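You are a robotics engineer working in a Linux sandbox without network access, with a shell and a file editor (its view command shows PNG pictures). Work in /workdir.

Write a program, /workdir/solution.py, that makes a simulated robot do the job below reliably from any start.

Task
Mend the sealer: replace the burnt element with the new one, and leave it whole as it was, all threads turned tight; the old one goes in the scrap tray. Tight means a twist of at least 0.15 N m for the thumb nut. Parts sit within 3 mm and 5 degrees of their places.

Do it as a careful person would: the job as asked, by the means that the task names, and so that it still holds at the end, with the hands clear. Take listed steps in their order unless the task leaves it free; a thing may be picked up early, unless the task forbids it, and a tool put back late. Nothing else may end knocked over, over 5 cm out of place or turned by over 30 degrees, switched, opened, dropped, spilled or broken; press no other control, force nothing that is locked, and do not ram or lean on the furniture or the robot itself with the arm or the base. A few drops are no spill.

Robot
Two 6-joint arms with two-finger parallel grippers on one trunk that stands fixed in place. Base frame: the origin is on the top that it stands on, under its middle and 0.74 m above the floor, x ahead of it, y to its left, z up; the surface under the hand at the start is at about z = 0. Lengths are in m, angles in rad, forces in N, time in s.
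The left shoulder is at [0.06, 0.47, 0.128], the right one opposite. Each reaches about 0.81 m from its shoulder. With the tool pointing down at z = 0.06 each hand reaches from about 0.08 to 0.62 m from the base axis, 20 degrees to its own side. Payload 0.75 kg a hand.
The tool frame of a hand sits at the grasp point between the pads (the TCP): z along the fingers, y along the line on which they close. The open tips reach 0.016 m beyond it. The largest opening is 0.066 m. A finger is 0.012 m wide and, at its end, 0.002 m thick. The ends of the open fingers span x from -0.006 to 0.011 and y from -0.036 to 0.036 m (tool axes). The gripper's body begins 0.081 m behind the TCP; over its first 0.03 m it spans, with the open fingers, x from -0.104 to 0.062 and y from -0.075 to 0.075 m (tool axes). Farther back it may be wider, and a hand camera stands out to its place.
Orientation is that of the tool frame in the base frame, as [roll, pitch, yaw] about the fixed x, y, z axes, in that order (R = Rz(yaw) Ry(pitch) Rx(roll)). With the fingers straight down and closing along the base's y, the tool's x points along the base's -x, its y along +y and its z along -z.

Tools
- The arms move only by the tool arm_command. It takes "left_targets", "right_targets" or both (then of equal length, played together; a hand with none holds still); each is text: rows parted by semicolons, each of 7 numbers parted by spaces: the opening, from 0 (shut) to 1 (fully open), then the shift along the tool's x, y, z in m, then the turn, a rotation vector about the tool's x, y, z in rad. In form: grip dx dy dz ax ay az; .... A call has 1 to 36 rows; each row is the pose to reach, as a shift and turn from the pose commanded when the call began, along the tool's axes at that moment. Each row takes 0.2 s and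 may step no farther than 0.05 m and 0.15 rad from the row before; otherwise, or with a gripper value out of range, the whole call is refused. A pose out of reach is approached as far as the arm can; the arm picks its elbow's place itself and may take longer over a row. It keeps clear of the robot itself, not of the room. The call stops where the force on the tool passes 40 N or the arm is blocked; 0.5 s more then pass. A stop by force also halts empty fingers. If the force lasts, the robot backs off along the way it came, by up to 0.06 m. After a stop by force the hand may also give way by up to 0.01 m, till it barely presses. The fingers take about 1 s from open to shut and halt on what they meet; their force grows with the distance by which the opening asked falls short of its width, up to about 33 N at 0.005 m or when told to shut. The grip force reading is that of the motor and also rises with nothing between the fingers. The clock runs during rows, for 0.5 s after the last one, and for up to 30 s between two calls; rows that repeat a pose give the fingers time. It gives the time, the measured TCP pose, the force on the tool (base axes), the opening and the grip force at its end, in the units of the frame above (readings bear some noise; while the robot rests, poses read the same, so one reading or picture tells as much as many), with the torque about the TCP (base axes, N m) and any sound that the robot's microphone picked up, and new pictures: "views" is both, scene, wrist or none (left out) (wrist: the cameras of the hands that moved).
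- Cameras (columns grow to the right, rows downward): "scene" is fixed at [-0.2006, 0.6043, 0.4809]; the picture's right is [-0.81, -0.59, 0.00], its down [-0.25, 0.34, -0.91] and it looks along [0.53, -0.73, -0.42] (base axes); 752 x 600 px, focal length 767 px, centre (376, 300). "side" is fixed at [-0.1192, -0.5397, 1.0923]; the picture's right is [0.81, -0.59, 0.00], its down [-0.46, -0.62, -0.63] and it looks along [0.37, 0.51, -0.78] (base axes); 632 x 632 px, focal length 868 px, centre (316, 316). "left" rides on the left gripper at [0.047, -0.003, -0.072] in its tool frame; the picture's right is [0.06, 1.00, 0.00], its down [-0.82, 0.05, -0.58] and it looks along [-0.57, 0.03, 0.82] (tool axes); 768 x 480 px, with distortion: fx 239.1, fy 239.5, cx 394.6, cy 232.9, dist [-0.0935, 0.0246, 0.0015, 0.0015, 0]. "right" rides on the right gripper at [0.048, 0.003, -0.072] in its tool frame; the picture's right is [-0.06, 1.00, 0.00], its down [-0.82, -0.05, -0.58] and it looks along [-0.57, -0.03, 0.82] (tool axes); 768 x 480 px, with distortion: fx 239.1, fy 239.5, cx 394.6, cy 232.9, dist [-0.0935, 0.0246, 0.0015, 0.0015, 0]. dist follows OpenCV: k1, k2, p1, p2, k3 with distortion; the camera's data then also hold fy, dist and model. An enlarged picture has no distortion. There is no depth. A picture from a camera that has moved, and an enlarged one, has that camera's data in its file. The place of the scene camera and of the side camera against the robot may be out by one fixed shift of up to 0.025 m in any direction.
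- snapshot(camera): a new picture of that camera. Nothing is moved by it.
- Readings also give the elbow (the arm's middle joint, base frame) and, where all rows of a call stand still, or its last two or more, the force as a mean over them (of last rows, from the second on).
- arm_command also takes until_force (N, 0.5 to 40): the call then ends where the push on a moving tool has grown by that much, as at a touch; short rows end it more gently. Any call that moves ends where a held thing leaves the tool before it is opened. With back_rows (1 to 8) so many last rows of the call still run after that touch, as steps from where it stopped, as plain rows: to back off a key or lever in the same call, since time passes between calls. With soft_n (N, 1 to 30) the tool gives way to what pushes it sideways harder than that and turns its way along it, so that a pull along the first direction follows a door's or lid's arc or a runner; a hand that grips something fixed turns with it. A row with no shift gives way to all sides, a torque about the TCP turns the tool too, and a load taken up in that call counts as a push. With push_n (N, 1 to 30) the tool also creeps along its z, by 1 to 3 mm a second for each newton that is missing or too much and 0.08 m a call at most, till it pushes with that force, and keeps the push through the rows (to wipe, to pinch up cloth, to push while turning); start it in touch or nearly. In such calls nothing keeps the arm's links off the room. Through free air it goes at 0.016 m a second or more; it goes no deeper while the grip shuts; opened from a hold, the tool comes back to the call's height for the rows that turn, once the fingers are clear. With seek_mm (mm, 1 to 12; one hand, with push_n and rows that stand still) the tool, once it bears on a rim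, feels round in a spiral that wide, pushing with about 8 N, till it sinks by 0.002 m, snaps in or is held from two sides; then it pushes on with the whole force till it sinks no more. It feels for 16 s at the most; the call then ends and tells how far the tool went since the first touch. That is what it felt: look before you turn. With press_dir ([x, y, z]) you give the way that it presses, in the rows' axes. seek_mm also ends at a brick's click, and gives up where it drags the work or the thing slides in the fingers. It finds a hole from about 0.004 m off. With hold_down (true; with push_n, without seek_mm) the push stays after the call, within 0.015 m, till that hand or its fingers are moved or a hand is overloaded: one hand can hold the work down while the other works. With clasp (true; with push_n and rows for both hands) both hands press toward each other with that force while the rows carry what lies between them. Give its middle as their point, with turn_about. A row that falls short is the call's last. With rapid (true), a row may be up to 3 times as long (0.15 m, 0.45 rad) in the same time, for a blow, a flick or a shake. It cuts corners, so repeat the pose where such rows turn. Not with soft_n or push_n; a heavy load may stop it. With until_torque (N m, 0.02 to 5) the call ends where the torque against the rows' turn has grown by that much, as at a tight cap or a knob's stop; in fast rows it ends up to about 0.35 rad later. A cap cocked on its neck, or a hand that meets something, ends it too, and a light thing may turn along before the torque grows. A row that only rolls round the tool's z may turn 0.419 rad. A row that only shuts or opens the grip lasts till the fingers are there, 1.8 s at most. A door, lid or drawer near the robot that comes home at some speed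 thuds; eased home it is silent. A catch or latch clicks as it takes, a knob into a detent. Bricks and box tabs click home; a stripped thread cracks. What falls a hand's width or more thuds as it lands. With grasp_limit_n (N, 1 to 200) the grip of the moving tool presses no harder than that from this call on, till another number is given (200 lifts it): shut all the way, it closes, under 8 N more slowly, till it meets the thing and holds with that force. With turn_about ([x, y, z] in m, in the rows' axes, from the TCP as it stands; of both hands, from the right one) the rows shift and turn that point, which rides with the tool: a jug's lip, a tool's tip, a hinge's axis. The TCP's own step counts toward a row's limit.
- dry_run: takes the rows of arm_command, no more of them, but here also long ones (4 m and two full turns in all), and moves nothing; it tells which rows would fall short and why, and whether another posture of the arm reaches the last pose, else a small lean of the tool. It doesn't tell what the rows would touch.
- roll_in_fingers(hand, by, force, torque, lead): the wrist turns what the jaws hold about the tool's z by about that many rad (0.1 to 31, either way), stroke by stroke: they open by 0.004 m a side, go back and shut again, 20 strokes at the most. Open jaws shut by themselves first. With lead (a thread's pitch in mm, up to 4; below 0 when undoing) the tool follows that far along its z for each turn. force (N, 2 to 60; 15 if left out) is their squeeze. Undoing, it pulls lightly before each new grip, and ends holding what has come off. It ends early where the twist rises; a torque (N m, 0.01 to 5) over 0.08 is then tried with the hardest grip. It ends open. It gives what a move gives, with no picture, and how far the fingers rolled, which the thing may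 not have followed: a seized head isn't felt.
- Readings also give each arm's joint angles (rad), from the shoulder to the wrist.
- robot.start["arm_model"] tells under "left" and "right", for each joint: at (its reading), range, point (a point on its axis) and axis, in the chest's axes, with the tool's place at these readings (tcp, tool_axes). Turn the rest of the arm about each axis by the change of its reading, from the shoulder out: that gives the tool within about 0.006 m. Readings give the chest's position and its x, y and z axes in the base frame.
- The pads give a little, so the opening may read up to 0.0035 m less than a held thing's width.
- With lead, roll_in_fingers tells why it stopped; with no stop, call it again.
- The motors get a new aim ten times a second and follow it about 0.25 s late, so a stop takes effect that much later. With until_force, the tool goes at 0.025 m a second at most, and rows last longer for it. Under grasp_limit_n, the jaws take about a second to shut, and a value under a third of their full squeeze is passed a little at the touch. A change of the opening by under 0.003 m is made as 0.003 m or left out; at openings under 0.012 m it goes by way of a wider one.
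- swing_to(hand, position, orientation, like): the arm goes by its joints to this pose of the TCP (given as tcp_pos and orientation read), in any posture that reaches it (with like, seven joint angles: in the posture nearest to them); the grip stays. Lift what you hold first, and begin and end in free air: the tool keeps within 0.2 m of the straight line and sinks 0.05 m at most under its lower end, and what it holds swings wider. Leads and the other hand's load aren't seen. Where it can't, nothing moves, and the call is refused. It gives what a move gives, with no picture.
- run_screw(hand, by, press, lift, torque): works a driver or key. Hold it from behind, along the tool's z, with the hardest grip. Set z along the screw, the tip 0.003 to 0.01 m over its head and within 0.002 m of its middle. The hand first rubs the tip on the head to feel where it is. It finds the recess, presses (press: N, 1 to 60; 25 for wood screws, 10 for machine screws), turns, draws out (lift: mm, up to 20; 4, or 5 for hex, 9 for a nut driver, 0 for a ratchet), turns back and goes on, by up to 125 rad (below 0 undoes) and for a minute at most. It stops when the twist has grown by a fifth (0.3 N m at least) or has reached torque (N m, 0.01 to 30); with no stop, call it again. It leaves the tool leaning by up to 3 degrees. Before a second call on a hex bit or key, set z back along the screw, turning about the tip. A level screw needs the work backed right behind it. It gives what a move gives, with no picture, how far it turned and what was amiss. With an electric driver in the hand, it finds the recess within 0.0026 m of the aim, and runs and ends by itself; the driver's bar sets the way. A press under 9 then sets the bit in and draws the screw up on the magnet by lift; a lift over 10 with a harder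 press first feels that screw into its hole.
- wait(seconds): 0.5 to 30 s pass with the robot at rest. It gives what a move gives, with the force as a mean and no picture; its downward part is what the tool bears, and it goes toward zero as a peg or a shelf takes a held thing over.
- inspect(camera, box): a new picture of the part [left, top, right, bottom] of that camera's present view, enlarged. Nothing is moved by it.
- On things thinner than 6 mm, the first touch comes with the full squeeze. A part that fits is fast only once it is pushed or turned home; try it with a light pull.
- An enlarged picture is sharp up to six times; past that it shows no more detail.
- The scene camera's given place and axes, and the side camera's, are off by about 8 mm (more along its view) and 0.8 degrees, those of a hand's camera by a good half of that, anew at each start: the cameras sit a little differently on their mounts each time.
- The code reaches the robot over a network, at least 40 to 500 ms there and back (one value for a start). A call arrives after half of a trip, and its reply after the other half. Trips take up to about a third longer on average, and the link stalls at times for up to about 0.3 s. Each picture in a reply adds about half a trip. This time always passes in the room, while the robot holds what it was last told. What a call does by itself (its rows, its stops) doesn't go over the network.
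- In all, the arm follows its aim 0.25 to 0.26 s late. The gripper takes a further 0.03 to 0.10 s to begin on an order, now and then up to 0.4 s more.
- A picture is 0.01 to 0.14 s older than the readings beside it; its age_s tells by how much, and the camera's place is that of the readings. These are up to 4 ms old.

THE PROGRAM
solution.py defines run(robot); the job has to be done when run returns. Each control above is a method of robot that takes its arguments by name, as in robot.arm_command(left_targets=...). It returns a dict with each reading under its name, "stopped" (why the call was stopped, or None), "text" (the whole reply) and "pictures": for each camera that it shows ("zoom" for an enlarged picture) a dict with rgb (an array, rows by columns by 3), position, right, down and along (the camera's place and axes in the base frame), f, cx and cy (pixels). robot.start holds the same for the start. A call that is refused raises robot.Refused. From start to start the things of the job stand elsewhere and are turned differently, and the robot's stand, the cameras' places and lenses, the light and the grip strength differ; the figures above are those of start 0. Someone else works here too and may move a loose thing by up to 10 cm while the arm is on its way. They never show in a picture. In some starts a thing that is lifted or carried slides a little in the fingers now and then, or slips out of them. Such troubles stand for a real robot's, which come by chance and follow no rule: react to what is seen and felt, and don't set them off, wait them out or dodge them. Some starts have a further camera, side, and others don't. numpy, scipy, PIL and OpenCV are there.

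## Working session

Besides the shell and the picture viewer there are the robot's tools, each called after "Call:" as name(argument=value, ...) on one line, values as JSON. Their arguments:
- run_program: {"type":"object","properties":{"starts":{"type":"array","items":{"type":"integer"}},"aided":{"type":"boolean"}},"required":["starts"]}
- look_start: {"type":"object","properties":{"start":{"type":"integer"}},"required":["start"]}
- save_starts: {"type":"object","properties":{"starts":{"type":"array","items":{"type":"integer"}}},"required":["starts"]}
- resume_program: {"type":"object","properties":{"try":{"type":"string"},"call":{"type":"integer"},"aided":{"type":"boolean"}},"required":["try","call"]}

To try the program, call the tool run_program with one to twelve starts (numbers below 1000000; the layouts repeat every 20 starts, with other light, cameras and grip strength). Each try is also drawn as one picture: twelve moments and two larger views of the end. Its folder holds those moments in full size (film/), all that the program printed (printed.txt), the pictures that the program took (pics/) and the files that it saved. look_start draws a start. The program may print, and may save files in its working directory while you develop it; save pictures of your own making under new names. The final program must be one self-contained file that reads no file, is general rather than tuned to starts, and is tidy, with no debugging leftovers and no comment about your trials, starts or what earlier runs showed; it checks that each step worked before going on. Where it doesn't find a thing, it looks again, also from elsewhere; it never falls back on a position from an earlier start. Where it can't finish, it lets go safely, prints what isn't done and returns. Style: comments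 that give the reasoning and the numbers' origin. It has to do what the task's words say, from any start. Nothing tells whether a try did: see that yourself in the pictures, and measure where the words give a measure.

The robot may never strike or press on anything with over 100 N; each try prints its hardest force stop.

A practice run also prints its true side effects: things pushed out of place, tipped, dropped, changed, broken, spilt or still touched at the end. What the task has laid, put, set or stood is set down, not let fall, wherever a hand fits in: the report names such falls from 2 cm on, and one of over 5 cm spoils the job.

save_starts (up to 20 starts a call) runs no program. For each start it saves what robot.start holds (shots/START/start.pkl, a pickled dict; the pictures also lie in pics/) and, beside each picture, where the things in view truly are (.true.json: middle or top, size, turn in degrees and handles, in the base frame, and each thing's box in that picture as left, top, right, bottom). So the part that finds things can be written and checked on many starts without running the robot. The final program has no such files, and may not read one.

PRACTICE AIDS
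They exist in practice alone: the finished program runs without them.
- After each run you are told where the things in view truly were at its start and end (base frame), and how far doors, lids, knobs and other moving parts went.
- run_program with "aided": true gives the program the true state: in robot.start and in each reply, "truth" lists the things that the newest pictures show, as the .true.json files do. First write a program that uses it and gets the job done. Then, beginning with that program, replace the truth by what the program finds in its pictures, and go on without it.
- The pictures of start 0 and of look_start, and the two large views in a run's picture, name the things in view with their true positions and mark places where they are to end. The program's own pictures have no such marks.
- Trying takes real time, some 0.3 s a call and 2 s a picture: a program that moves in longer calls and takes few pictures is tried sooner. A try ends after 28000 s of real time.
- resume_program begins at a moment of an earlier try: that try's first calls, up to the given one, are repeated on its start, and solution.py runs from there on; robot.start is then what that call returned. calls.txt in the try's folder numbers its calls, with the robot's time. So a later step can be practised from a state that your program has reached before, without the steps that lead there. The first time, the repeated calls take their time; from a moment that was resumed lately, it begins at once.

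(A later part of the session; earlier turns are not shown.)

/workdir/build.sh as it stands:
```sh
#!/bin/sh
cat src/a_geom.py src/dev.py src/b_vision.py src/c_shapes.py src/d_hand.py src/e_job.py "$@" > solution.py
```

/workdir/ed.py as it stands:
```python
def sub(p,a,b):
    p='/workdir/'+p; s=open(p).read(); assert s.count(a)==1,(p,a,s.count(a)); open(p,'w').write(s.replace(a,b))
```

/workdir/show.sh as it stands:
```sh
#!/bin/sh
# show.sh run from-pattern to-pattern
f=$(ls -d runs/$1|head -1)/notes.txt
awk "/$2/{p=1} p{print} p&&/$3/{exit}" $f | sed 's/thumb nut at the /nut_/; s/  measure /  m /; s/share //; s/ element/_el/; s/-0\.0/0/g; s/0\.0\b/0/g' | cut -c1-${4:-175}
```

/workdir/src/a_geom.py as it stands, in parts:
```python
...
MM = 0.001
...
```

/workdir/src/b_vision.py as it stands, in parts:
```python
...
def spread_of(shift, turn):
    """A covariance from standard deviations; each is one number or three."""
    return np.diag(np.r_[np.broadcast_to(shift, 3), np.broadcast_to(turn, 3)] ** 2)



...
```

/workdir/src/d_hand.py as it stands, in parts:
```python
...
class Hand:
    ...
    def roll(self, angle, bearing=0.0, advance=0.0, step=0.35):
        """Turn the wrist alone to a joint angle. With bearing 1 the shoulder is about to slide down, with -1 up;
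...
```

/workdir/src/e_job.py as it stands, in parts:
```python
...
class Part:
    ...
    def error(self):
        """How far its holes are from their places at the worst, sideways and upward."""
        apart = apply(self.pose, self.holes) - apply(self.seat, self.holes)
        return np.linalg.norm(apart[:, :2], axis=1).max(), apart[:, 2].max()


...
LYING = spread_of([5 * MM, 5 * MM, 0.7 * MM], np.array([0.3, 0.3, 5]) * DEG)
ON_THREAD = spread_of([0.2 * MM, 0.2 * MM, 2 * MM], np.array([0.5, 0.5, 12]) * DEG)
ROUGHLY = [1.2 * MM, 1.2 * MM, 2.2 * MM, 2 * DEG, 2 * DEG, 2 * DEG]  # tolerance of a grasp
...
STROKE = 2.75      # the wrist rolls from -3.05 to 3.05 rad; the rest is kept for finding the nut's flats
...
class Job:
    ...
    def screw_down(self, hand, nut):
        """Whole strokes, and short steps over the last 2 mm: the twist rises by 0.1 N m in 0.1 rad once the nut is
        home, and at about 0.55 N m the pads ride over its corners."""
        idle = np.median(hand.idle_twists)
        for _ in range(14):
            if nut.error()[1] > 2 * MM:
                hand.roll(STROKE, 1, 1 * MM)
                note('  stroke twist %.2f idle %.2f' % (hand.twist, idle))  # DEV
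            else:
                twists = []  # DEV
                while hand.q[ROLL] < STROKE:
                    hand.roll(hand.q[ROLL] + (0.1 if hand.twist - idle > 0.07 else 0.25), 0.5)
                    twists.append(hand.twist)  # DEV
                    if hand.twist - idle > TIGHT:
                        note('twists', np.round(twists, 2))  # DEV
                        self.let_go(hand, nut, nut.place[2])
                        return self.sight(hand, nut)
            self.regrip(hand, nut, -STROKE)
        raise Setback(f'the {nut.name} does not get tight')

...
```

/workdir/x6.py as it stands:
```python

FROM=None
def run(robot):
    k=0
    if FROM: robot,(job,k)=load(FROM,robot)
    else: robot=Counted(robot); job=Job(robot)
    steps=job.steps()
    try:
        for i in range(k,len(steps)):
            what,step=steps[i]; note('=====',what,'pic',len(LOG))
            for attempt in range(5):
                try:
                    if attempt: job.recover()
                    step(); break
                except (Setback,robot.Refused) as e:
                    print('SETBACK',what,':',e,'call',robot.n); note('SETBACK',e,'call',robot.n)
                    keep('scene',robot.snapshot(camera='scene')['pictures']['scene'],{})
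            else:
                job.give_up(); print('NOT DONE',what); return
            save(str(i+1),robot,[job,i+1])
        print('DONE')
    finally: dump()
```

```bash
cd /workdir && ./show.sh 025_start5 "===== screw the thumb nut at the front" "===== screw the thumb nut at the hinge" 170 | grep -v "settle\|CLOSE" | tail -60
```

```text
  aim [0.3 0 0.1][0 -0.8 64.0] hover [6.2]
look 82 r 0.94 106 moved [0.3 0 0.1] [-34.5 69.6 93.0][0.3 0.2] gap 23.0 
  m nut_front 1.00 66 [-34.3 69.8 85.0][0.1 -0.3 65.1] moved [0 -0.1 0.3] held [0.2 0 0.1][0.1 0 -4.2] TRUE [-34.0 70] top 85 yaw -29 tilt 0
  mounted [-0.5] [-3.4 -9.9 -0.3]
  roll 3.0 gap 23.0 [0 0 -0.5] [-1.5 -1.9  4.7]
  stroke twist 0.06 idle 0.02
  roll -5.5 gap 31.2 [-0.6 0 0.7] [-1.  -3.8 -4.2]
  m nut_front 1.00 96 [-34.0 70 85.3][0 -0.2 69.2] moved [0.2 -0.3 0.5]  TRUE [-34.0 70] top 85 yaw 159 tilt 0
  nut in tool [0.4 0.2 8.8] gap [23.0]
  roll 5.6 gap 23.0 [0.2 -0.1 -1.2] [2.8 3.7 6.7]
  stroke twist 0.04 idle 0.02
  roll -5.5 gap 31.2 [-0.7 0.5 2.0] [-1.3 -2.2 -2.2]
  m nut_front 1.00 96 [-34.0 70 84.6][0 -0.1 55.5] moved [-0.5 -0.1 -0.9]  TRUE [-34.0 70] top 84 yaw 206 tilt 0
  nut in tool [-1.0 0 9.9] gap [23.0]
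  roll 5.4 gap 23.0 [-0.5 0.2 -1.0] [1.3 3.4 7.6]
  stroke twist 0.01 idle 0.02
  roll -5.5 gap 31.2 [-1.0 -0.6 0.7] [-1.  -3.5 -1.8]
  m nut_front 1.00 96 [-34.0 70 84.1][0 0 46.9] moved [0.3 0.1 -0.6]  TRUE [-34.0 70] top 83 yaw 257 tilt 0
  nut in tool [1.0 0.3 6.9] gap [25.0]
  roll 5.2 gap 25.0 [0.9 -0.3 -1.3] [ -5.  -16.6  -0.5]
  stroke twist 0.05 idle 0.02
  roll -5.5 gap 30.8 [-0.7 0.1 0.4] [ 0.5 -1.4 -1.9]
  m nut_front 1.00 90 [-34.0 70 83.1][0 -0.1 47.6] moved [0.1 0 -1.3]  TRUE [-34.0 70] top 82 yaw -42 tilt 0
  nut in tool [0.3 0.2 9.8] gap [23.0]
  roll 5.2 gap 23.0 [0.2 0.1 -1.6] [ -4.6 -10.6  -0.2]
  stroke twist 0.09 idle 0.02
  roll -5.5 gap 31.2 [-0.1 0 0.5] [-0.8 -4.1 -2.5]
  m nut_front 1.00 96 [-34.0 70 82.6][0 -0.2 55.7] moved [0.1 -0.1 -0.6]  TRUE [-34.0 70] top 81 yaw 26 tilt 0
  nut in tool [-0.6 0.3 8.4] gap [23.0]
  roll 5.4 gap 23.0 [-0.3 0 -1.2] [-2.3 -2.1  3.5]
  stroke twist 0.03 idle 0.02
  roll -5.5 gap 31.2 [-0.8 -0.5 0.7] [ 1.9  3.3 -0.8]
  m nut_front 0.99 95 [-34.0 70 81.9][0 -0.2 40.5] moved [0 0.1 -0.8]  TRUE [-34.0 70] top 80 yaw 71 tilt 0
  nut in tool [0.5 0.2 10.1] gap [23.0]
  roll 5.6 gap 23.0 [0.3 -0.1 -1.5] [-1.  -6.   2.7]
  stroke twist 0.04 idle 0.02
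  roll -5.5 gap 31.2 [-0.5 0.2 1.7] [-1.  -3.  -1.4]
  m nut_front 0.97 93 [-34.0 70 81.2][0 -0.1 54.2] moved [-0.1 -0.1 -0.9]  TRUE [-34.0 70] top 79 yaw 114 tilt 0
  nut in tool [-0.8 0.2 8.2] gap [23.0]
STOP stopped in row 18 (right hand): the held thing left the tool; the commanded pose is now the measured one
SETBACK the right hand was stopped in row 18 (right hand): the held thing left the tool; the commanded pose is now the measured one call 437
anchor [0.2 -1.4 3.5][0.6 0.3 0.1] time: 731.6|left_tcp_pos: [0.1946, 0.2532, 0.222]|left_orientation: [-3.141, 0.014, 3.131]|left_wrist_force: [-0.6, 0, -1.0]|left_ft_to
sealer 0.85 264 [-0.9 -2.9 0.6][0.4 0.1 0.4]
look 91 r 0.84 262 moved [0 1.0 -0.6] [-20.6 -37.6 188.3][-0.1 0.2] gap 65.5 SEALER AT (0.29, 094, -89.0, 0)
look 92 r 0.96 150 moved [0.1 0.2 0] [-32.3 69.1 134.2][0.4 0.1] gap 30.4 
  m nut_front 0.98 94 [-34.2 69.9 79.2][0 0 53.4] moved [-0.5 -0.4 -1.9]  TRUE [-34.3 70.5] top 79 yaw -66 tilt 0
look 93 r 0.73 97 moved [0.3 -0.4 -0.3] [-33.8 69.1 100.7][0.5 1.5] gap 30.4 
  m nut_front 0.96 92 [-34.2 70 79.1][0 0 54.0] moved [-0.1 0.1 -0.2]  TRUE [-34.3 70.5] top 79 yaw -66 tilt 0
look 94 r 0.73 90 moved [-0.2 -0.1 -0.2] [-34.4 69.4 87.3][-0.1 0.8] gap 30.4 
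  m nut_front 1.00 92 [-34.2 70 79.0][0 0 54.5] moved [-0.1 0 -0.1]  TRUE [-34.3 70.5] top 79 yaw -66 tilt 0
  grasp off by [0.5 0.2 -0.3][-0.1 -0.8 0.6]
  gap [23.8]
twists [0.5]
look 95 r 1.00 59 moved [-0.2 0.2 0] [-34.3 69.3 99.7][0.3 1.6] gap 31.2 
  m nut_front 1.00 96 [-34.1 70 79.2][0 0 53.8] moved [-0.2 0.1 0.2]  TRUE [-34.3 70.5] top 79 yaw -66 tilt 0
  m cover 0.91 58 [-0.1 -1.3 77.1][0 0 -0.6] moved [0.6 0.3 0]  TRUE [-18.6 -0.8] top 77 yaw -1 tilt 0
look 96 r 0.93 115 moved [0 0.1 0.2] [-34.1 69.3 99.9][0.3 1.6] gap 31.2 
  m nut_front 1.00 96 [-34.1 70 79.2][0 0 53.7] moved [-0.1 0 0]  TRUE [-34.3 70.5] top 79 yaw -66 tilt 0
CHECKPOINT 9 call 458
===== screw the nut_hinge back on pic 97
```

```bash
cd /workdir && grep -v "settle\|CLOSE" runs/025_start1/notes.txt | awk '/CHECKPOINT 9/{p=1} p' | sed 's/thumb nut at the /nut_/' | cut -c1-190 | head -50; ls runs/025_start1; sed -n 390,402p runs/025_start1/calls.txt | cut -c1-260
```

```text
CHECKPOINT 9 call 385
===== screw the nut_hinge back on pic 91
look 91 r 0.96 104 moved [0.5 -0.3 0.5] [-116.6 -145.4 71.3][0.1 -0.1] gap 42.5 
  measure nut_hinge 1.00 96 [-117.1 -144.3 18.0][-0.0 0.0 70.9] moved [0.3 0.0 -0.0]  TRUE [-118.0 -144.0] top 18 yaw -20 tilt 0
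look 92 r 0.57 78 moved [0.0 0.0 0.0] [-117.9 -145.8 42.5][0.0 -0.1] gap 42.5 
  measure nut_hinge 1.00 96 [-117.4 -144.2 18.1][0.0 -0.0 70.1] moved [-0.3 0.2 0.2]  TRUE [-118.0 -144.0] top 18 yaw -20 tilt 0
look 93 r 0.30 38 moved [0.0 0.0 0.0] [-118.5 -145.8 25.6][0.1 0.2] gap 42.5 
  measure nut_hinge 1.00 96 [-117.5 -144.4 18.1][0.0 -0.0 70.2] moved [-0.1 -0.1 0.0]  TRUE [-118.0 -144.0] top 18 yaw -20 tilt 0
  grasp off by [0.1 0.5 0.9][0.1 -0.6 0.0]
  gap [23.5]
look 94 r 0.44 53 moved [0.0 0.0 0.0] [-117.4 -144.7 42.9][0.2 0.2] gap 23.5 
  measure nut_hinge 1.00 67 [-117.5 -143.6 35.6][-0.0 -0.2 67.5] moved [-0.1 1.1 0.6] held [1.0 0.5 0.6][0.0 0.1 -2.4] TRUE [-118.0 -143.0] top 36 yaw -23 tilt 0
STOP stopped in row 5 (right hand): the held thing left the tool; the commanded pose is now the measured one
SETBACK the right hand was stopped in row 5 (right hand): the held thing left the tool; the commanded pose is now the measured one call 398
anchor [-0.2 0.0 0.9][0.1 0.1 0.1] time: 817.4|left_tcp_pos: [0.1933, 0.2519, 0.22]|left_orientation: [-3.105, 0.0, 3.091]|left_wrist_force: [-0.8, -0.6, -0.3]|left_ft_torque: [-0.04, -0.02,
sealer 0.84 245 [0.5 0.1 0.8][-0.2 -0.4 -0.2]
look 96 r 0.86 251 moved [0.9 -0.4 -0.9] [-20.0 -39.5 189.8][-0.0 0.5] gap 65.5 
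look 97 r 0.89 119 moved [-0.8 0.9 0.8] [-159.8 -101.0 148.9][-0.1 -0.3] gap 65.5 
  find nut_hinge [18.0] 0.38 19 [-138.2 -174.0 18.0][0.0 -0.0 0.2] TRUE [-118.0 -143.0] top 36 yaw -23 tilt 0
  find nut_hinge [77.0] 0.55 40 [28.2 -86.8 77.0][-0.0 0.0 1.0] TRUE [-118.0 -143.0] top 36 yaw -23 tilt 0
  find nut_hinge [95.0] 0.58 42 [-60.4 39.0 95.0][-0.0 0.0 0.1] TRUE [-118.0 -143.0] top 36 yaw -23 tilt 0
look 98 r 0.88 195 moved [0.6 0.3 0.7] [-124.4 -38.9 175.2][0.2 0.2] gap 65.5 
  find nut_hinge [18.0] 0.77 74 [-130.8 -183.7 17.7][0.0 -0.0 -0.4] TRUE [-118.0 -143.0] top 36 yaw -23 tilt 0
look 99 r 1.00 7 moved [0.0 0.0 0.0] [-131.5 -184.3 70.8][-0.1 -0.1] gap 41.5 
  MISS nut_hinge 0.54 52 [-128.5 -188.7 17.8][-0.1 0.0 -2.0] moved [2.4 -5.0 -0.1]  TRUE [-118.0 -143.0] top 36 yaw -23 tilt 0
SETBACK the nut_hinge is not where it was call 412
sealer 0.84 239 [0.0 1.0 1.4][0.1 -0.1 -0.1]
look 101 r 0.83 235 moved [0.6 0.6 -1.2] [-20.0 -39.4 184.0][-0.2 -0.1] gap 65.5 
look 102 r 0.88 118 moved [-1.1 0.7 0.4] [-161.0 -99.8 148.5][-0.1 -0.6] gap 65.5 
  find nut_hinge [18.0] 0.46 32 [-131.6 -185.4 18.1][-0.0 0.0 -0.8] TRUE [-118.0 -143.0] top 36 yaw -23 tilt 0
  find nut_hinge [77.0] 0.63 27 [-48.3 44.6 77.0][-0.0 0.0 0.2] TRUE [-118.0 -143.0] top 36 yaw -23 tilt 0
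  find nut_hinge [95.0] 0.56 40 [-60.3 40.0 94.9][-0.0 -0.0 0.4] TRUE [-118.0 -143.0] top 36 yaw -23 tilt 0
look 103 r 0.89 194 moved [0.3 0.1 0.5] [-123.9 -39.4 175.5][0.1 0.1] gap 65.5 
  find nut_hinge [18.0] 0.77 74 [-130.8 -184.0 17.6][0.0 -0.0 -0.6] TRUE [-118.0 -143.0] top 36 yaw -23 tilt 0
look 104 r 0.41 7 moved [0.0 0.0 0.0] [-131.7 -185.9 69.5][-0.1 -0.4] gap 41.5 
  MISS nut_hinge 0.53 51 [-128.8 -188.7 17.9][-0.1 -0.0 -1.5] moved [2.1 -4.7 0.0]  TRUE [-118.0 -143.0] top 36 yaw -23 tilt 0
SETBACK the nut_hinge is not where it was call 424
sealer 0.85 243 [-0.9 0.4 1.2][-0.0 0.1 0.0]
look 106 r 0.86 247 moved [-0.1 0.3 -1.0] [-19.5 -40.2 183.5][0.1 0.1] gap 65.5 
look 107 r 0.89 120 moved [-0.8 -0.1 0.6] [-158.9 -100.0 148.2][-0.2 -0.3] gap 65.5 
  find nut_hinge [18.0] 0.40 26 [-131.9 -185.6 18.0][0.0 0.0 -0.6] TRUE [-118.0 -143.0] top 36 yaw -23 tilt 0
  find nut_hinge [77.0] 0.66 29 [-48.0 44.0 76.9][-0.0 -0.0 -0.1] TRUE [-118.0 -143.0] top 36 yaw -23 tilt 0
  find nut_hinge [95.0] 0.59 42 [-59.9 39.4 94.9][-0.0 -0.0 0.3] TRUE [-118.0 -143.0] top 36 yaw -23 tilt 0
look 108 r 0.90 198 moved [0.2 0.0 0.5] [-124.9 -39.1 175.3][0.0 -0.0] gap 65.5 
  find nut_hinge [18.0] 0.77 74 [-130.9 -183.9 17.6][0.0 -0.0 -0.5] TRUE [-118.0 -143.0] top 36 yaw -23 tilt 0
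look 109 r 1.00 7 moved [0.0 0.0 0.0] [-130.9 -184.0 70.4][-0.0 0.0] gap 41.5 
  MISS nut_hinge 0.53 51 [-128.4 -188.8 17.7][-0.1 -0.0 -2.3] moved [2.6 -4.9 -0.2]  TRUE [-118.0 -143.0] top 36 yaw -23 tilt 0
SETBACK the nut_hinge is not where it was call 436
sealer 0.82 235 [-0.7 -0.0 1.8][-0.0 0.0 -0.1]
look 111 r 0.82 235 moved [0.1 0.4 -1.5] [-18.6 -39.6 183.7][-0.1 0.1] gap 65.5 
calls.txt
ck_1.pkl
ck_2.pkl
ck_3.pkl
ck_4.pkl
ck_5.pkl
ck_6.pkl
ck_7.pkl
ck_8.pkl
ck_9.pkl
film
film.png
log.pkl
moves.pkl
notes.txt
pics
printed.txt
solution.py
390 792.4 s arm_command
391 794.8 s arm_command
392 795.3 s snapshot
393 797.7 s arm_command
394 799.0 s arm_command
395 800.8 s arm_command
396 802.4 s arm_command
397 802.9 s snapshot
398 805.6 s arm_command
399 806.0 s snapshot
400 808.2 s wait
401 809.6 s arm_command
402 812.4 s arm_command
```

```bash
cd /workdir && python - <<'E'
from ed import sub
sub('src/e_job.py',"ON_THREAD = spread_of([0.2 * MM, 0.2 * MM, 2 * MM]","ON_THREAD = spread_of([0.2 * MM, 0.2 * MM, 8 * MM]")
sub('src/e_job.py',"if nut.error()[1] > 2 * MM:\n                hand.roll(STROKE","if nut.error()[1] > 2.6 * MM:\n                hand.roll(STROKE")
sub('src/e_job.py',"short steps over the last 2 mm","short steps over the last 2.6 mm")
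E
sh build.sh x6.py
```

```text
(no output)
```

Call:
run_program(starts=[0,2,3,6,7,8], aided=true)

```text
start 0: the program ran to its end; ended at 1061 s after 641 calls; force stops 0; side effects: none; picture: runs/026_start0/film.png
truly, at the start (base frame, m): new element middle [0.432, 0.025, 0.021], turned -100.0 degrees; element cover middle [0.278, -0.015, 0.067], turned -90.0 degrees; thumb nut middle [0.263, 0.055, 0.07], turned -90.0 degrees; thumb nut middle [0.263, -0.085, 0.07], turned -90.0 degrees; burnt element middle [0.297, -0.015, 0.069], turned -90.0 degrees; scrap top [0.327, 0.225, 0.004], turned -90.0 degrees; spare sealer arm middle [0.297, -0.3, 0.25], turned to 125.0 degrees (shut 0.0, open 125.0); spare sealer middle [0.291, -0.04, 0.056], turned -90.0 degrees; scrap tray middle [0.327, 0.225, 0.013], turned -90.0 degrees; element rest middle [0.432, 0.025, 0.008], turned -100.0 degrees; leaflet middle [0.591, -0.052, 0.133], turned -91.0 degrees; bottle cap middle [0.237, 0.455, 0.011], turned 90.0 degrees; refill bottle middle [0.327, 0.515, 0.07], turned -168.0 degrees; refill bottle middle [0.412, 0.515, 0.07], turned -121.0 degrees; bottle cap middle [0.237, 0.515, 0.011], turned 90.0 degrees; refill bottle middle [0.327, 0.6, 0.07], turned 98.0 degrees
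truly, at the end (base frame, m): new element middle [0.298, -0.014, 0.069], turned -91.0 degrees; element cover middle [0.28, -0.014, 0.067], turned -91.0 degrees; thumb nut middle [0.265, 0.056, 0.07], turned -168.0 degrees; thumb nut middle [0.264, -0.084, 0.07], turned -135.0 degrees; burnt element middle [0.328, 0.229, 0.009], turned 0.0 degrees; scrap top [0.327, 0.225, 0.004], turned -90.0 degrees; spare sealer arm middle [0.296, -0.3, 0.25], turned to 125.0 degrees (shut 0.0, open 125.0); spare sealer middle [0.292, -0.04, 0.056], turned -90.0 degrees; bottle cap middle [0.237, 0.455, 0.011], turned 90.0 degrees; scrap tray middle [0.327, 0.225, 0.013], turned -90.0 degrees; refill bottle middle [0.327, 0.515, 0.07], turned -168.0 degrees; bottle cap middle [0.237, 0.515, 0.011], turned 90.0 degrees; refill bottle middle [0.412, 0.515, 0.07], turned -121.0 degrees; bottle cap middle [0.237, 0.575, 0.011], turned 90.0 degrees; refill bottle middle [0.327, 0.6, 0.07], turned 98.0 degrees; element rest middle [0.431, 0.025, 0.008], turned -99.0 degrees
truly, parts that move: spare sealer arm turns from 0 (shut) to 125 (open) degrees: 125 at the start, 125 to 125 on the way, 125 at the end
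SETBACK take off the thumb nut at the front : the right hand was stopped in row 8 (right hand): the held thing left the tool; the commanded pose is now the measured one call 196
DONE

start 2: the program ran to its end; ended at 221 s after 137 calls; force stops 0; side effects: none; picture: runs/026_start2/film.png
truly, at the start (base frame, m): new element middle [0.41, -0.1, 0.021], turned -89.0 degrees; element cover middle [0.278, -0.065, 0.067], turned -90.0 degrees; thumb nut middle [0.263, 0.005, 0.07], turned -90.0 degrees; thumb nut middle [0.263, -0.135, 0.07], turned -90.0 degrees; burnt element middle [0.297, -0.065, 0.069], turned -90.0 degrees; scrap top [0.327, 0.175, 0.004], turned -90.0 degrees; spare sealer arm middle [0.297, -0.35, 0.25], turned to 125.0 degrees (shut 0.0, open 125.0); spare sealer middle [0.291, -0.09, 0.056], turned -90.0 degrees; scrap tray middle [0.327, 0.175, 0.013], turned -90.0 degrees; element rest middle [0.41, -0.1, 0.008], turned -89.0 degrees; leaflet middle [0.567, -0.13, 0.133], turned -88.0 degrees; bottle cap middle [0.237, 0.405, 0.011], turned 90.0 degrees; refill bottle middle [0.327, 0.465, 0.07], turned -168.0 degrees; refill bottle middle [0.412, 0.465, 0.07], turned -121.0 degrees
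truly, at the end (base frame, m): new element middle [0.41, -0.1, 0.021], turned -89.0 degrees; element cover middle [0.278, -0.065, 0.067], turned -90.0 degrees; thumb nut middle [0.263, 0.005, 0.07], turned -90.0 degrees; thumb nut middle [0.263, -0.135, 0.076], turned -98.0 degrees; burnt element middle [0.297, -0.065, 0.069], turned -90.0 degrees; scrap top [0.327, 0.175, 0.004], turned -90.0 degrees; spare sealer arm middle [0.297, -0.35, 0.25], turned to 125.0 degrees (shut 0.0, open 125.0); spare sealer middle [0.291, -0.09, 0.056], turned -90.0 degrees; scrap tray middle [0.327, 0.175, 0.013], turned -90.0 degrees; bottle cap middle [0.237, 0.405, 0.011], turned 90.0 degrees; refill bottle middle [0.327, 0.465, 0.07], turned -168.0 degrees; bottle cap middle [0.237, 0.465, 0.011], turned 90.0 degrees; refill bottle middle [0.412, 0.465, 0.07], turned -121.0 degrees; element rest middle [0.41, -0.1, 0.008], turned -89.0 degrees; bottle cap middle [0.237, 0.525, 0.011], turned 90.0 degrees; refill bottle middle [0.327, 0.55, 0.07], turned 98.0 degrees
truly, parts that move: spare sealer arm turns from 0 (shut) to 125 (open) degrees: 125 at the start, 125 to 125 on the way, 125 at the end
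SETBACK take off the thumb nut at the hinge : the right hand was stopped in row 3 (right hand): the held thing left the tool; the commanded pose is now the measured one call 88
SETBACK take off the thumb nut at the hinge : the thumb nut at the hinge is not where it was call 100
SETBACK take off the thumb nut at the hinge : the thumb nut at the hinge is not where it was call 110
SETBACK take off the thumb nut at the hinge : the thumb nut at the hinge is not where it was call 120
SETBACK take off the thumb nut at the hinge : the thumb nut at the hinge is not where it was call 130
NOT DONE take off the thumb nut at the hinge

start 3: the program ran to its end; ended at 900 s after 562 calls; force stops 0; side effects: none; picture: runs/026_start3/film.png
truly, at the start (base frame, m): new element middle [0.408, -0.015, 0.021], turned -95.0 degrees; element cover middle [0.278, -0.065, 0.067], turned -90.0 degrees; thumb nut middle [0.263, 0.005, 0.07], turned -90.0 degrees; thumb nut middle [0.263, -0.135, 0.07], turned -90.0 degrees; burnt element middle [0.297, -0.065, 0.069], turned -90.0 degrees; scrap top [0.327, 0.175, 0.004], turned -90.0 degrees; spare sealer arm middle [0.297, -0.35, 0.25], turned to 125.0 degrees (shut 0.0, open 125.0); spare sealer middle [0.291, -0.09, 0.056], turned -90.0 degrees; scrap tray middle [0.327, 0.175, 0.013], turned -90.0 degrees; element rest middle [0.408, -0.015, 0.008], turned -95.0 degrees; leaflet middle [0.587, -0.172, 0.133], turned -89.0 degrees; bottle cap middle [0.237, 0.405, 0.011], turned 90.0 degrees; refill bottle middle [0.327, 0.465, 0.07], turned -168.0 degrees
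truly, at the end (base frame, m): new element middle [0.296, -0.065, 0.069], turned -90.0 degrees; element cover middle [0.278, -0.065, 0.067], turned -91.0 degrees; thumb nut middle [0.263, 0.005, 0.07], turned -121.0 degrees; thumb nut middle [0.263, -0.135, 0.07], turned -171.0 degrees; burnt element middle [0.329, 0.174, 0.009], turned 2.0 degrees; scrap top [0.327, 0.171, 0.004], turned -89.0 degrees; spare sealer arm middle [0.297, -0.35, 0.25], turned to 125.0 degrees (shut 0.0, open 125.0); spare sealer middle [0.291, -0.09, 0.056], turned -90.0 degrees; bottle cap middle [0.237, 0.405, 0.011], turned 90.0 degrees; scrap tray middle [0.327, 0.171, 0.013], turned -89.0 degrees; refill bottle middle [0.327, 0.465, 0.07], turned -168.0 degrees; bottle cap middle [0.237, 0.465, 0.011], turned 90.0 degrees; bottle cap middle [0.237, 0.525, 0.011], turned 90.0 degrees; refill bottle middle [0.327, 0.55, 0.07], turned 98.0 degrees; element rest middle [0.408, -0.015, 0.008], turned -95.0 degrees; bottle cap middle [0.237, 0.585, 0.011], turned 90.0 degrees
truly, parts that move: spare sealer arm turns from 0 (shut) to 125 (open) degrees: 125 at the start, 125 to 125 on the way, 125 at the end
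DONE

start 6: the program ran to its end; ended at 778 s after 490 calls; force stops 0; side effects: none; picture: runs/026_start6/film.png
truly, at the start (base frame, m): new element middle [0.412, -0.147, 0.021], turned -112.0 degrees; element cover middle [0.278, -0.065, 0.067], turned -90.0 degrees; thumb nut middle [0.263, 0.005, 0.07], turned -90.0 degrees; thumb nut middle [0.263, -0.135, 0.07], turned -90.0 degrees; burnt element middle [0.297, -0.065, 0.069], turned -90.0 degrees; scrap top [0.327, 0.175, 0.004], turned -90.0 degrees; spare sealer arm middle [0.297, -0.35, 0.25], turned to 125.0 degrees (shut 0.0, open 125.0); scrap tray middle [0.327, 0.175, 0.013], turned -90.0 degrees; spare sealer middle [0.291, -0.09, 0.056], turned -90.0 degrees; element rest middle [0.412, -0.147, 0.008], turned -112.0 degrees; bottle cap middle [0.237, 0.405, 0.011], turned 90.0 degrees; leaflet middle [0.642, -0.184, 0.133], turned -87.0 degrees; refill bottle middle [0.327, 0.465, 0.07], turned -168.0 degrees; refill bottle middle [0.412, 0.465, 0.07], turned -121.0 degrees; bottle cap middle [0.237, 0.465, 0.011], turned 90.0 degrees
truly, at the end (base frame, m): new element middle [0.297, -0.065, 0.069], turned -90.0 degrees; element cover middle [0.279, -0.064, 0.067], turned -90.0 degrees; thumb nut middle [0.263, 0.005, 0.07], turned -138.0 degrees; thumb nut middle [0.263, -0.135, 0.07], turned -129.0 degrees; burnt element middle [0.33, 0.174, 0.009], turned 0.0 degrees; scrap top [0.327, 0.175, 0.004], turned -90.0 degrees; spare sealer arm middle [0.297, -0.35, 0.25], turned to 125.0 degrees (shut 0.0, open 125.0); spare sealer middle [0.291, -0.09, 0.056], turned -90.0 degrees; bottle cap middle [0.237, 0.405, 0.011], turned 90.0 degrees; scrap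 tray middle [0.327, 0.175, 0.013], turned -90.0 degrees; refill bottle middle [0.327, 0.465, 0.07], turned -168.0 degrees; bottle cap middle [0.237, 0.465, 0.011], turned 90.0 degrees; element rest middle [0.412, -0.147, 0.008], turned -112.0 degrees; bottle cap middle [0.237, 0.525, 0.011], turned 90.0 degrees; refill bottle middle [0.412, 0.465, 0.07], turned -121.0 degrees; refill bottle middle [0.327, 0.55, 0.07], turned 98.0 degrees
truly, parts that move: spare sealer arm turns from 0 (shut) to 125 (open) degrees: 125 at the start, 125 to 125 on the way, 125 at the end
DONE

start 7: the program ran to its end; ended at 854 s after 540 calls; force stops 0; side effects: sp sealer was pushed out of place; picture: runs/026_start7/film.png
truly, at the start (base frame, m): new element middle [0.465, -0.102, 0.021], turned -89.0 degrees; element cover middle [0.278, -0.065, 0.067], turned -90.0 degrees; thumb nut middle [0.263, 0.005, 0.07], turned -90.0 degrees; thumb nut middle [0.263, -0.135, 0.07], turned -90.0 degrees; burnt element middle [0.297, -0.065, 0.069], turned -90.0 degrees; scrap top [0.327, 0.175, 0.004], turned -90.0 degrees; spare sealer arm middle [0.297, -0.35, 0.25], turned to 125.0 degrees (shut 0.0, open 125.0); spare sealer middle [0.291, -0.09, 0.056], turned -90.0 degrees; scrap tray middle [0.327, 0.175, 0.013], turned -90.0 degrees; element rest middle [0.465, -0.102, 0.008], turned -89.0 degrees; leaflet middle [0.648, 0.002, 0.133], turned -91.0 degrees; bottle cap middle [0.237, 0.405, 0.011], turned 90.0 degrees; refill bottle middle [0.327, 0.465, 0.07], turned -168.0 degrees; refill bottle middle [0.412, 0.465, 0.07], turned -121.0 degrees
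truly, at the end (base frame, m): new element middle [0.226, -0.095, 0.069], turned -65.0 degrees; element cover middle [0.21, -0.102, 0.067], turned -65.0 degrees; thumb nut middle [0.134, -0.216, 0.011], turned -130.0 degrees; thumb nut middle [0.166, -0.046, 0.07], turned -102.0 degrees; burnt element middle [0.329, 0.177, 0.009], turned 0.0 degrees; scrap top [0.327, 0.175, 0.004], turned -90.0 degrees; spare sealer arm middle [0.349, -0.352, 0.25], turned to 125.0 degrees (shut 0.0, open 125.0); spare sealer middle [0.232, -0.119, 0.056], turned -65.0 degrees; bottle cap middle [0.237, 0.405, 0.011], turned 90.0 degrees; scrap tray middle [0.327, 0.175, 0.013], turned -90.0 degrees; refill bottle middle [0.327, 0.465, 0.07], turned -168.0 degrees; bottle cap middle [0.237, 0.465, 0.011], turned 90.0 degrees; refill bottle middle [0.412, 0.465, 0.07], turned -121.0 degrees; bottle cap middle [0.237, 0.525, 0.011], turned 90.0 degrees; refill bottle middle [0.327, 0.55, 0.07], turned 98.0 degrees; bottle cap middle [0.237, 0.585, 0.011], turned 90.0 degrees
truly, parts that move: spare sealer arm turns from 0 (shut) to 125 (open) degrees: 125 at the start, 125 to 125 on the way, 125 at the end
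SETBACK screw the thumb nut at the front back on : the right hand was stopped in row 3 (right hand): the held thing left the tool; the commanded pose is now the measured one call 342
SETBACK screw the thumb nut at the hinge back on : the thumb nut at the hinge is not where it was call 481
SETBACK screw the thumb nut at the hinge back on : the thumb nut at the hinge is not where it was call 493
SETBACK screw the thumb nut at the hinge back on : the thumb nut at the hinge is not where it was call 511
SETBACK screw the thumb nut at the hinge back on : the thumb nut at the hinge is not where it was call 522
SETBACK screw the thumb nut at the hinge back on : the thumb nut at the hinge is not where it was call 534
NOT DONE screw the thumb nut at the hinge back on

start 8: the program ran to its end; ended at 856 s after 552 calls; force stops 0; side effects: none; picture: runs/026_start8/film.png
truly, at the start (base frame, m): new element middle [0.445, -0.127, 0.021], turned -95.0 degrees; element cover middle [0.278, -0.065, 0.067], turned -90.0 degrees; thumb nut middle [0.263, 0.005, 0.07], turned -90.0 degrees; thumb nut middle [0.263, -0.135, 0.07], turned -90.0 degrees; burnt element middle [0.297, -0.065, 0.069], turned -90.0 degrees; scrap top [0.327, 0.175, 0.004], turned -90.0 degrees; spare sealer arm middle [0.297, -0.35, 0.25], turned to 125.0 degrees (shut 0.0, open 125.0); scrap tray middle [0.327, 0.175, 0.013], turned -90.0 degrees; spare sealer middle [0.291, -0.09, 0.056], turned -90.0 degrees; element rest middle [0.445, -0.127, 0.008], turned -95.0 degrees; leaflet middle [0.641, -0.173, 0.133], turned -92.0 degrees; bottle cap middle [0.237, 0.405, 0.011], turned 90.0 degrees; refill bottle middle [0.327, 0.465, 0.07], turned -168.0 degrees; refill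 bottle middle [0.412, 0.465, 0.07], turned -121.0 degrees
truly, at the end (base frame, m): new element middle [0.296, -0.066, 0.069], turned -90.0 degrees; element cover middle [0.279, -0.064, 0.067], turned -90.0 degrees; thumb nut middle [0.263, 0.005, 0.07], turned -169.0 degrees; thumb nut middle [0.263, -0.135, 0.07], turned -120.0 degrees; burnt element middle [0.329, 0.176, 0.009], turned 0.0 degrees; scrap top [0.327, 0.175, 0.004], turned -90.0 degrees; spare sealer arm middle [0.297, -0.35, 0.25], turned to 125.0 degrees (shut 0.0, open 125.0); spare sealer middle [0.291, -0.09, 0.056], turned -90.0 degrees; bottle cap middle [0.237, 0.405, 0.011], turned 90.0 degrees; scrap tray middle [0.327, 0.175, 0.013], turned -90.0 degrees; refill bottle middle [0.327, 0.465, 0.07], turned -168.0 degrees; bottle cap middle [0.237, 0.465, 0.011], turned 90.0 degrees; refill bottle middle [0.412, 0.465, 0.07], turned -121.0 degrees; bottle cap middle [0.237, 0.525, 0.011], turned 90.0 degrees; element rest middle [0.445, -0.127, 0.008], turned -95.0 degrees; refill bottle middle [0.327, 0.55, 0.07], turned 98.0 degrees
truly, parts that move: spare sealer arm turns from 0 (shut) to 125 (open) degrees: 125 at the start, 125 to 125 on the way, 125 at the end
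DONE
```

```bash
cd /workdir; f(){ grep -v "settle\|CLOSE" runs/$1/notes.txt | sed 's/thumb nut at the /nut_/; s/  measure /  m /; s/-0\.0/0/g' | grep -n -B$2 -A$3 -m1 "^STOP" | cut -c1-170; }; echo START0; f 026_start0 5 16; echo START2; f 026_start2 8 18
```

```text
START0
115-  roll -5.7 gap 23.2 [-0.6 -0.2 3.1] [-0.3  1.8  0.6]
116-  roll 5.5 gap 31.2 [0.3 -0.5 1.6] [ -5.  -12.3  -4.4]
117-  m nut_front 1.00 96 [-34.0 70.0 85.9][-0.1 0.0 25.2] moved [0 -0.3 0.1]  TRUE [-34.0 70.0] top 85 yaw 115 tilt 0
118-  nut in tool [-0.2 0.2 7.2] gap [23.6]
119-heights [1.3 2.1 3.0 3.7 4.5 5.5 6.5 6.8 6.9]
120:STOP stopped in row 8 (right hand): the held thing left the tool; the commanded pose is now the measured one
121-SETBACK the right hand was stopped in row 8 (right hand): the held thing left the tool; the commanded pose is now the measured one call 196
122-anchor [-0.3 -0.6 2.4][0.3 0.2 0.0] time: 367.8|left_tcp_pos: [0.2066, 0.3295, 0.224]|left_orientation: [-3.136, 0.009, 3.136]|left_wrist_force: [0.3, 0.4, -0.2]|left
123-sealer 0.88 260 [-0.2 0.1 -0.4][0.4 -0.1 -0.8]
124-look 32 r 0.89 263 moved [0.1 0.5 0] [-19.1 -42.4 194.9][0.4 1.2] gap 66.1 SEALER AT (0.292, 04, -90.0, 0)
125-look 33 r 1.00 141 moved [-1.2 -0.4 0.1] [-33.9 69.5 140.1][0.1 0.2] gap 31.2 
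126-  m nut_front 0.99 95 [-34.0 70.0 85.1][0 0.0 38.0] moved [0 0.2 -0.9]  TRUE [-33.0 71.0] top 85 yaw 72 tilt 0
127-look 34 r 0.97 115 moved [0.1 0 0.0] [-33.4 71.2 110.5][0.7 1.6] gap 31.2 
128-  m nut_front 1.00 96 [-34.1 70.0 85.0][0 0.0 41.9] moved [-0.1 0.1 -0.1]  TRUE [-33.0 71.0] top 85 yaw 72 tilt 0
129-look 35 r 0.97 108 moved [-0.1 0.0 -0.1] [-33.4 70.4 91.4][-0.2 -0.4] gap 31.2 
130-  m nut_front 1.00 92 [-34.0 70.0 85.1][0.0 0 41.9] moved [0.1 0.0 0.1]  TRUE [-33.0 71.0] top 85 yaw 72 tilt 0
131-  grasp off by [-0.3 -0.6 1.7][-0.2 0.4 -0.1]
132-  gap [23.2]
133-  roll -2.4 gap 23.2 [-0.1 -0.1 0.3] [-0.3 -1.8  0.4]
134-  roll 5.5 gap 31.2 [0.8 0.4 2.0] [-1.5 -2.1 -2.1]
135-  m nut_front 0.98 92 [-34.0 70.0 86.0][0.0 0.1 54.1] moved [0.1 0.0 0.9]  TRUE [-33.0 71.0] top 85 yaw 203 tilt 0
136-  nut in tool [1.0 0.1 9.2] gap [23.2]
START2
56-  roll 5.5 gap 31.1 [0.1 0.0 0.3] [-0.8 -2.6 -1.9]
57-  m nut_hinge 1.00 96 [-34.0 -70.0 86.4][0.1 0 43.6] moved [-0.3 -0.6 -0.1]  TRUE [-34.0 -70.0] top 85 yaw 104 tilt 0
58-  nut in tool [0.5 0.4 9.1] gap [23.1]
59-heights [1.6 2.6 3.5 4.4 5.4 6.1 7.1 7.5 7.4]
60-  roll -2.6 gap 23.1 [0.5 1.4 0.8] [-0.5  0.7 -0.9]
61-  roll -1.5 gap 23.1 [-0.8 -1.0 8.0] [-1.2 -0.8 -6.5]
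62-look 14 r 0.99 142 moved [-0.3 -0.2 -0.3] [-35.1 -70.2 104.0][0.1 -0.7] gap 23.1 
63-  m nut_hinge 1.00 66 [-34.3 -70.8 95.0][-0.7 0.9 137.7] moved [0.7 -0.5 -1.0] held [-0.9 -0.2 -1.0][0.0 0.3 5.6] TRUE [-34.0 -71.0] top 95 yaw -10 tilt 1
64:STOP stopped in row 3 (right hand): the held thing left the tool; the commanded pose is now the measured one
65-SETBACK the right hand was stopped in row 3 (right hand): the held thing left the tool; the commanded pose is now the measured one call 88
66-anchor [0.1 0.3 1.3][0.2 0.1 0] time: 162.7|left_tcp_pos: [0.2117, 0.2484, 0.2229]|left_orientation: [-3.136, 0.002, 3.14]|left_wrist_force: [-0.3, -0.3, 0.3]|left_ft_
67-sealer 0.85 253 [-1.0 -0.1 -0.4][0.3 0.0 0.0]
68-look 16 r 0.85 253 moved [-0.1 0.5 0.0] [-19.4 -38.4 190.5][0.5 0.6] gap 65.6 
69-look 17 r 0.82 238 moved [-0.4 0.2 0.2] [-19.5 -39.9 184.0][-0.2 -0.2] gap 65.6 
70-  find nut_hinge [18.0] 0.48 46 [92.6 17.2 18.0][0.0 0.0 0.0] TRUE [-34.0 -70.0] top 85 yaw -8 tilt 0
71-  find nut_hinge [77.0] 0.79 76 [-32.4 -71.6 77.2][0 0 -0.1] TRUE [-34.0 -70.0] top 85 yaw -8 tilt 0
72-look 18 r 0.94 185 moved [-0.3 -0.7 0.0] [-32.1 -71.9 130.7][0 0.4] gap 30.6 
73-  MISS nut_hinge 0.60 58 [-35.0 -66.6 77.2][0.0 0.0 0.4] moved [-2.6 4.9 0.1]  TRUE [-34.0 -70.0] top 85 yaw -8 tilt 0
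74-SETBACK the nut_hinge is not where it was call 100
75-sealer 0.84 246 [-0.6 0.0 0][0.3 0.0 0.0]
76-look 20 r 0.84 243 moved [0.0 0.6 0.1] [-18.7 -38.8 185.5][-0.1 -0.4] gap 65.6 
77-look 21 r 0.85 247 moved [0.1 0.1 0.2] [-19.9 -39.7 184.8][0.1 0] gap 65.6 
78-  find nut_hinge [18.0] 0.52 50 [92.5 17.4 18.0][0 0.0 0.2] TRUE [-34.0 -70.0] top 85 yaw -8 tilt 0
79-  find nut_hinge [77.0] 0.84 81 [-32.4 -71.5 77.3][0 0 0.4] TRUE [-34.0 -70.0] top 85 yaw -8 tilt 0
80-look 22 r 0.99 220 moved [-0.7 -0.4 -0.1] [-33.3 -71.7 130.3][-0.1 0.1] gap 30.6 
81-  MISS nut_hinge 0.58 56 [-33.3 -66.6 77.2][0.0 0.0 0.9] moved [-0.9 5.0 0]  TRUE [-34.0 -70.0] top 85 yaw -8 tilt 0
82-SETBACK the nut_hinge is not where it was call 110
```

```bash
cd /workdir && grep -v "settle\|CLOSE" runs/026_start7/notes.txt | sed 's/thumb nut at the /nut_/; s/  measure /  m /; s/-0\.0/0/g' | grep -B5 -A42 -m1 "^STOP" | cut -c1-170; grep -n "SEALER" runs/026_start7/notes.txt | cut -c1-170
```

```text
  m nut_front 1.00 96 [-168.1 -142.2 18.0][0 0.0 65.8] moved [-0.1 -0.1 0]  TRUE [-168.0 -142.0] top 18 yaw -24 tilt 0
look 77 r 0.45 50 moved [0.0 0.0 0.0] [-168.8 -145.2 25.0][0 -0.1] gap 40.6 
  m nut_front 1.00 96 [-168.3 -142.1 18.0][0.0 0.0 66.1] moved [-0.1 0.1 0]  TRUE [-168.0 -142.0] top 18 yaw -24 tilt 0
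  grasp off by [1.0 -0.2 1.2][0.1 -0.6 -0.2]
  gap [23.1]
STOP stopped in row 3 (right hand): the held thing left the tool; the commanded pose is now the measured one
SETBACK the right hand was stopped in row 3 (right hand): the held thing left the tool; the commanded pose is now the measured one call 342
anchor [-0.2 0.2 1.4][0.2 0.1 0.0] time: 550.7|left_tcp_pos: [0.1946, 0.2531, 0.2219]|left_orientation: [-3.133, 0.016, 3.105]|left_wrist_force: [0.5, -0.8, 0.6]|left_ft_
sealer 0.87 303 [-0.6 -0.6 -0.6][0.1 0.1 0.2]
look 79 r 0.87 304 moved [-0.2 0 0.3] [-20.0 -38.3 189.2][0.1 0.6] gap 66.0 
look 80 r 0.75 158 moved [-0.6 -0.7 -0.1] [-161.2 -100.5 149.1][-0.2 -0.4] gap 66.0 
  find nut_front [18.0] 1.00 96 [-118.3 -143.2 18.2][0 0.0 1.7] TRUE [-163.0 -151.0] top 29 yaw -40 tilt 47
look 81 r 0.82 170 moved [0.5 0.0 0.4] [-117.9 -143.3 71.5][0.2 0.1] gap 42.1 
  m nut_front 1.00 96 [-118.1 -143.3 18.1][0 0.0 3.8] moved [0.2 0 0.0]  TRUE [-118.0 -143.0] top 18 yaw -23 tilt 0
look 82 r 0.69 132 moved [0.1 -0.1 0.1] [-119.4 -143.6 43.7][0.1 -0.1] gap 42.1 
  m nut_front 1.00 96 [-118.0 -142.8 18.2][0 0 5.4] moved [0.0 0.5 0.1]  TRUE [-118.0 -143.0] top 18 yaw -23 tilt 0
look 83 r 0.62 83 moved [0 -0.1 -0.1] [-119.1 -144.7 25.9][0.2 -0.4] gap 42.1 
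  m nut_front 1.00 96 [-118.2 -143.2 18.1][0.0 0 6.4] moved [-0.2 -0.4 0.0]  TRUE [-118.0 -143.0] top 18 yaw -23 tilt 0
  grasp off by [0.2 0.5 0.4][0.3 0.0 0.1]
  gap [23.1]
look 84 r 0.73 112 moved [0.7 -0.4 0.1] [-118.3 -142.1 46.2][0.3 0.2] gap 23.1 
  m nut_front 1.00 67 [-118.0 -140.8 38.6][-0.1 -0.1 61.1] moved [0.3 1.3 0.4] held [1.3 0.2 0.4][0 0.2 -5.3] TRUE [-119.0 -140.0] top 39 yaw -31 tilt 0
look 85 r 0.78 61 moved [-0.3 -0.4 0.9] [-34.8 68.3 140.3][0.1 0.6] gap 23.1 
  m nut_front 0.93 62 [-34.7 70.2 131.2][-0.3 0.4 70.2] moved [0.1 0.6 -1.6] held [1.8 0.3 -1.2][-0.1 1.0 -4.5] TRUE [-34.0 70.0] top 132 yaw -23 tilt 2
  m cover 0.93 80 [-0.8 -1.0 77.2][0.0 0 0.1] moved [-0.3 -0.8 0.3]  TRUE [-19.0 0.0] top 77 yaw 0 tilt 0
look 86 r 0.86 139 moved [0.2 0.1 0.4] [-34.6 68.5 140.6][0.0 0.6] gap 23.1 
  m nut_front 0.91 61 [-34.5 70.4 131.4][-0.3 0.3 70.9] moved [0 0.0 0] held [1.8 0.3 -1.2][-0.2 0.9 -3.8] TRUE [-34.0 71.0] top 132 yaw -23 tilt 2
look 87 r 0.99 110 moved [-0.7 -0.3 -0.8] [-35.5 68.5 104.2][0.4 1.6] gap 23.1 
  m nut_front 1.00 67 [-35.3 70.6 95.0][0.1 -0.5 70.2] moved [0 0.0 -0.1] held [1.9 0.4 -1.3][-0.3 1.2 -4.9] TRUE [-35.0 70.0] top 96 yaw -22 tilt 1
look 88 r 0.97 112 moved [0.3 0.1 0.2] [-33.9 67.9 104.8][0.8 1.5] gap 23.1 
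  m nut_front 1.00 67 [-33.5 70.0 95.6][-0.1 -0.8 65.1] moved [0.0 0 0.0] held [1.9 0.3 -1.3][-0.3 1.1 -5.3] TRUE [-33.0 70.0] top 96 yaw -27 tilt 1
  aim [0.4 -0.4 0][-0.4 -0.2 65.1] hover [5.6]
look 89 r 0.97 109 moved [0.2 -0.1 -0.2] [-34.5 68.0 94.0][0.4 0.5] gap 23.1 
  m nut_front 1.00 67 [-34.2 69.5 85.5][-0.1 -0.3 66.0] moved [-0.1 -0.5 0.7] held [1.4 0.3 -0.5][0 0.4 -4.5] TRUE [-34.0 70.0] top 85 yaw -27 tilt 0
  mounted [0] [ -5.8 -13.1   0.3]
  roll 3.0 gap 23.1 [0.1 2.6 -0.5] [0.4 1.8 4.2]
  stroke twist 0.05 idle 0.03
  roll -5.5 gap 31.2 [-0.4 0.5 1.3] [-2.8 -9.4 -4.2]
  m nut_front 1.00 96 [-34.0 70.0 85.6][0.0 0 68.9] moved [0.3 -0.2 0.0]  TRUE [-34.0 70.0] top 85 yaw 159 tilt 0
  nut in tool [-0.3 0.4 7.9] gap [23.1]
  roll 5.6 gap 23.1 [-0.1 0.1 -0.9] [-2.9 -8.2  2. ]
  stroke twist 0.03 idle 0.03
  roll -5.5 gap 31.2 [-0.1 0.8 1.2] [2.2 5.9 1.6]
  m nut_front 1.00 96 [-34.0 70.0 84.7][0.1 -0.1 83.8] moved [0.0 0.2 -0.8]  TRUE [-34.0 70.0] top 84 yaw 204 tilt 0
  nut in tool [0.7 0.4 7.2] gap [23.1]
  roll 5.4 gap 23.1 [0.3 -0.3 -0.8] [-0.5 -1.9  6.4]
  stroke twist 0.04 idle 0.03
  roll -5.5 gap 31.2 [-0.4 0.9 1.5] [2.1 4.6 1.1]
10:look 0 r 1.00 285 moved [3.8 0.4 1.1] [-9.3 -42.7 186.6][-1.1 0.1] gap 66.0 SEALER AT (0.291, -0.09, -90.0, 0)
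463:look 112 r 0.55 33 moved [0.0 0.0 0.0] [195.9 -65.1 151.6][0.1 0.2] gap 42.1 SEALER AT (0.294, -0.09, -90.0, 3)
468:look 114 r 0.89 272 moved [0.0 0.2 0.5] [-20.2 -40.0 184.2][-0.0 -0.2] gap 66.0 SEALER AT (0.29, -0.09, -90.0, 0)
477:look 117 r 0.28 11 moved [0.0 0.0 0.0] [227.2 -85.8 136.1][0.3 0.4] gap 42.1 SEALER AT (0.232, -0.119, -65.0, 0)
```

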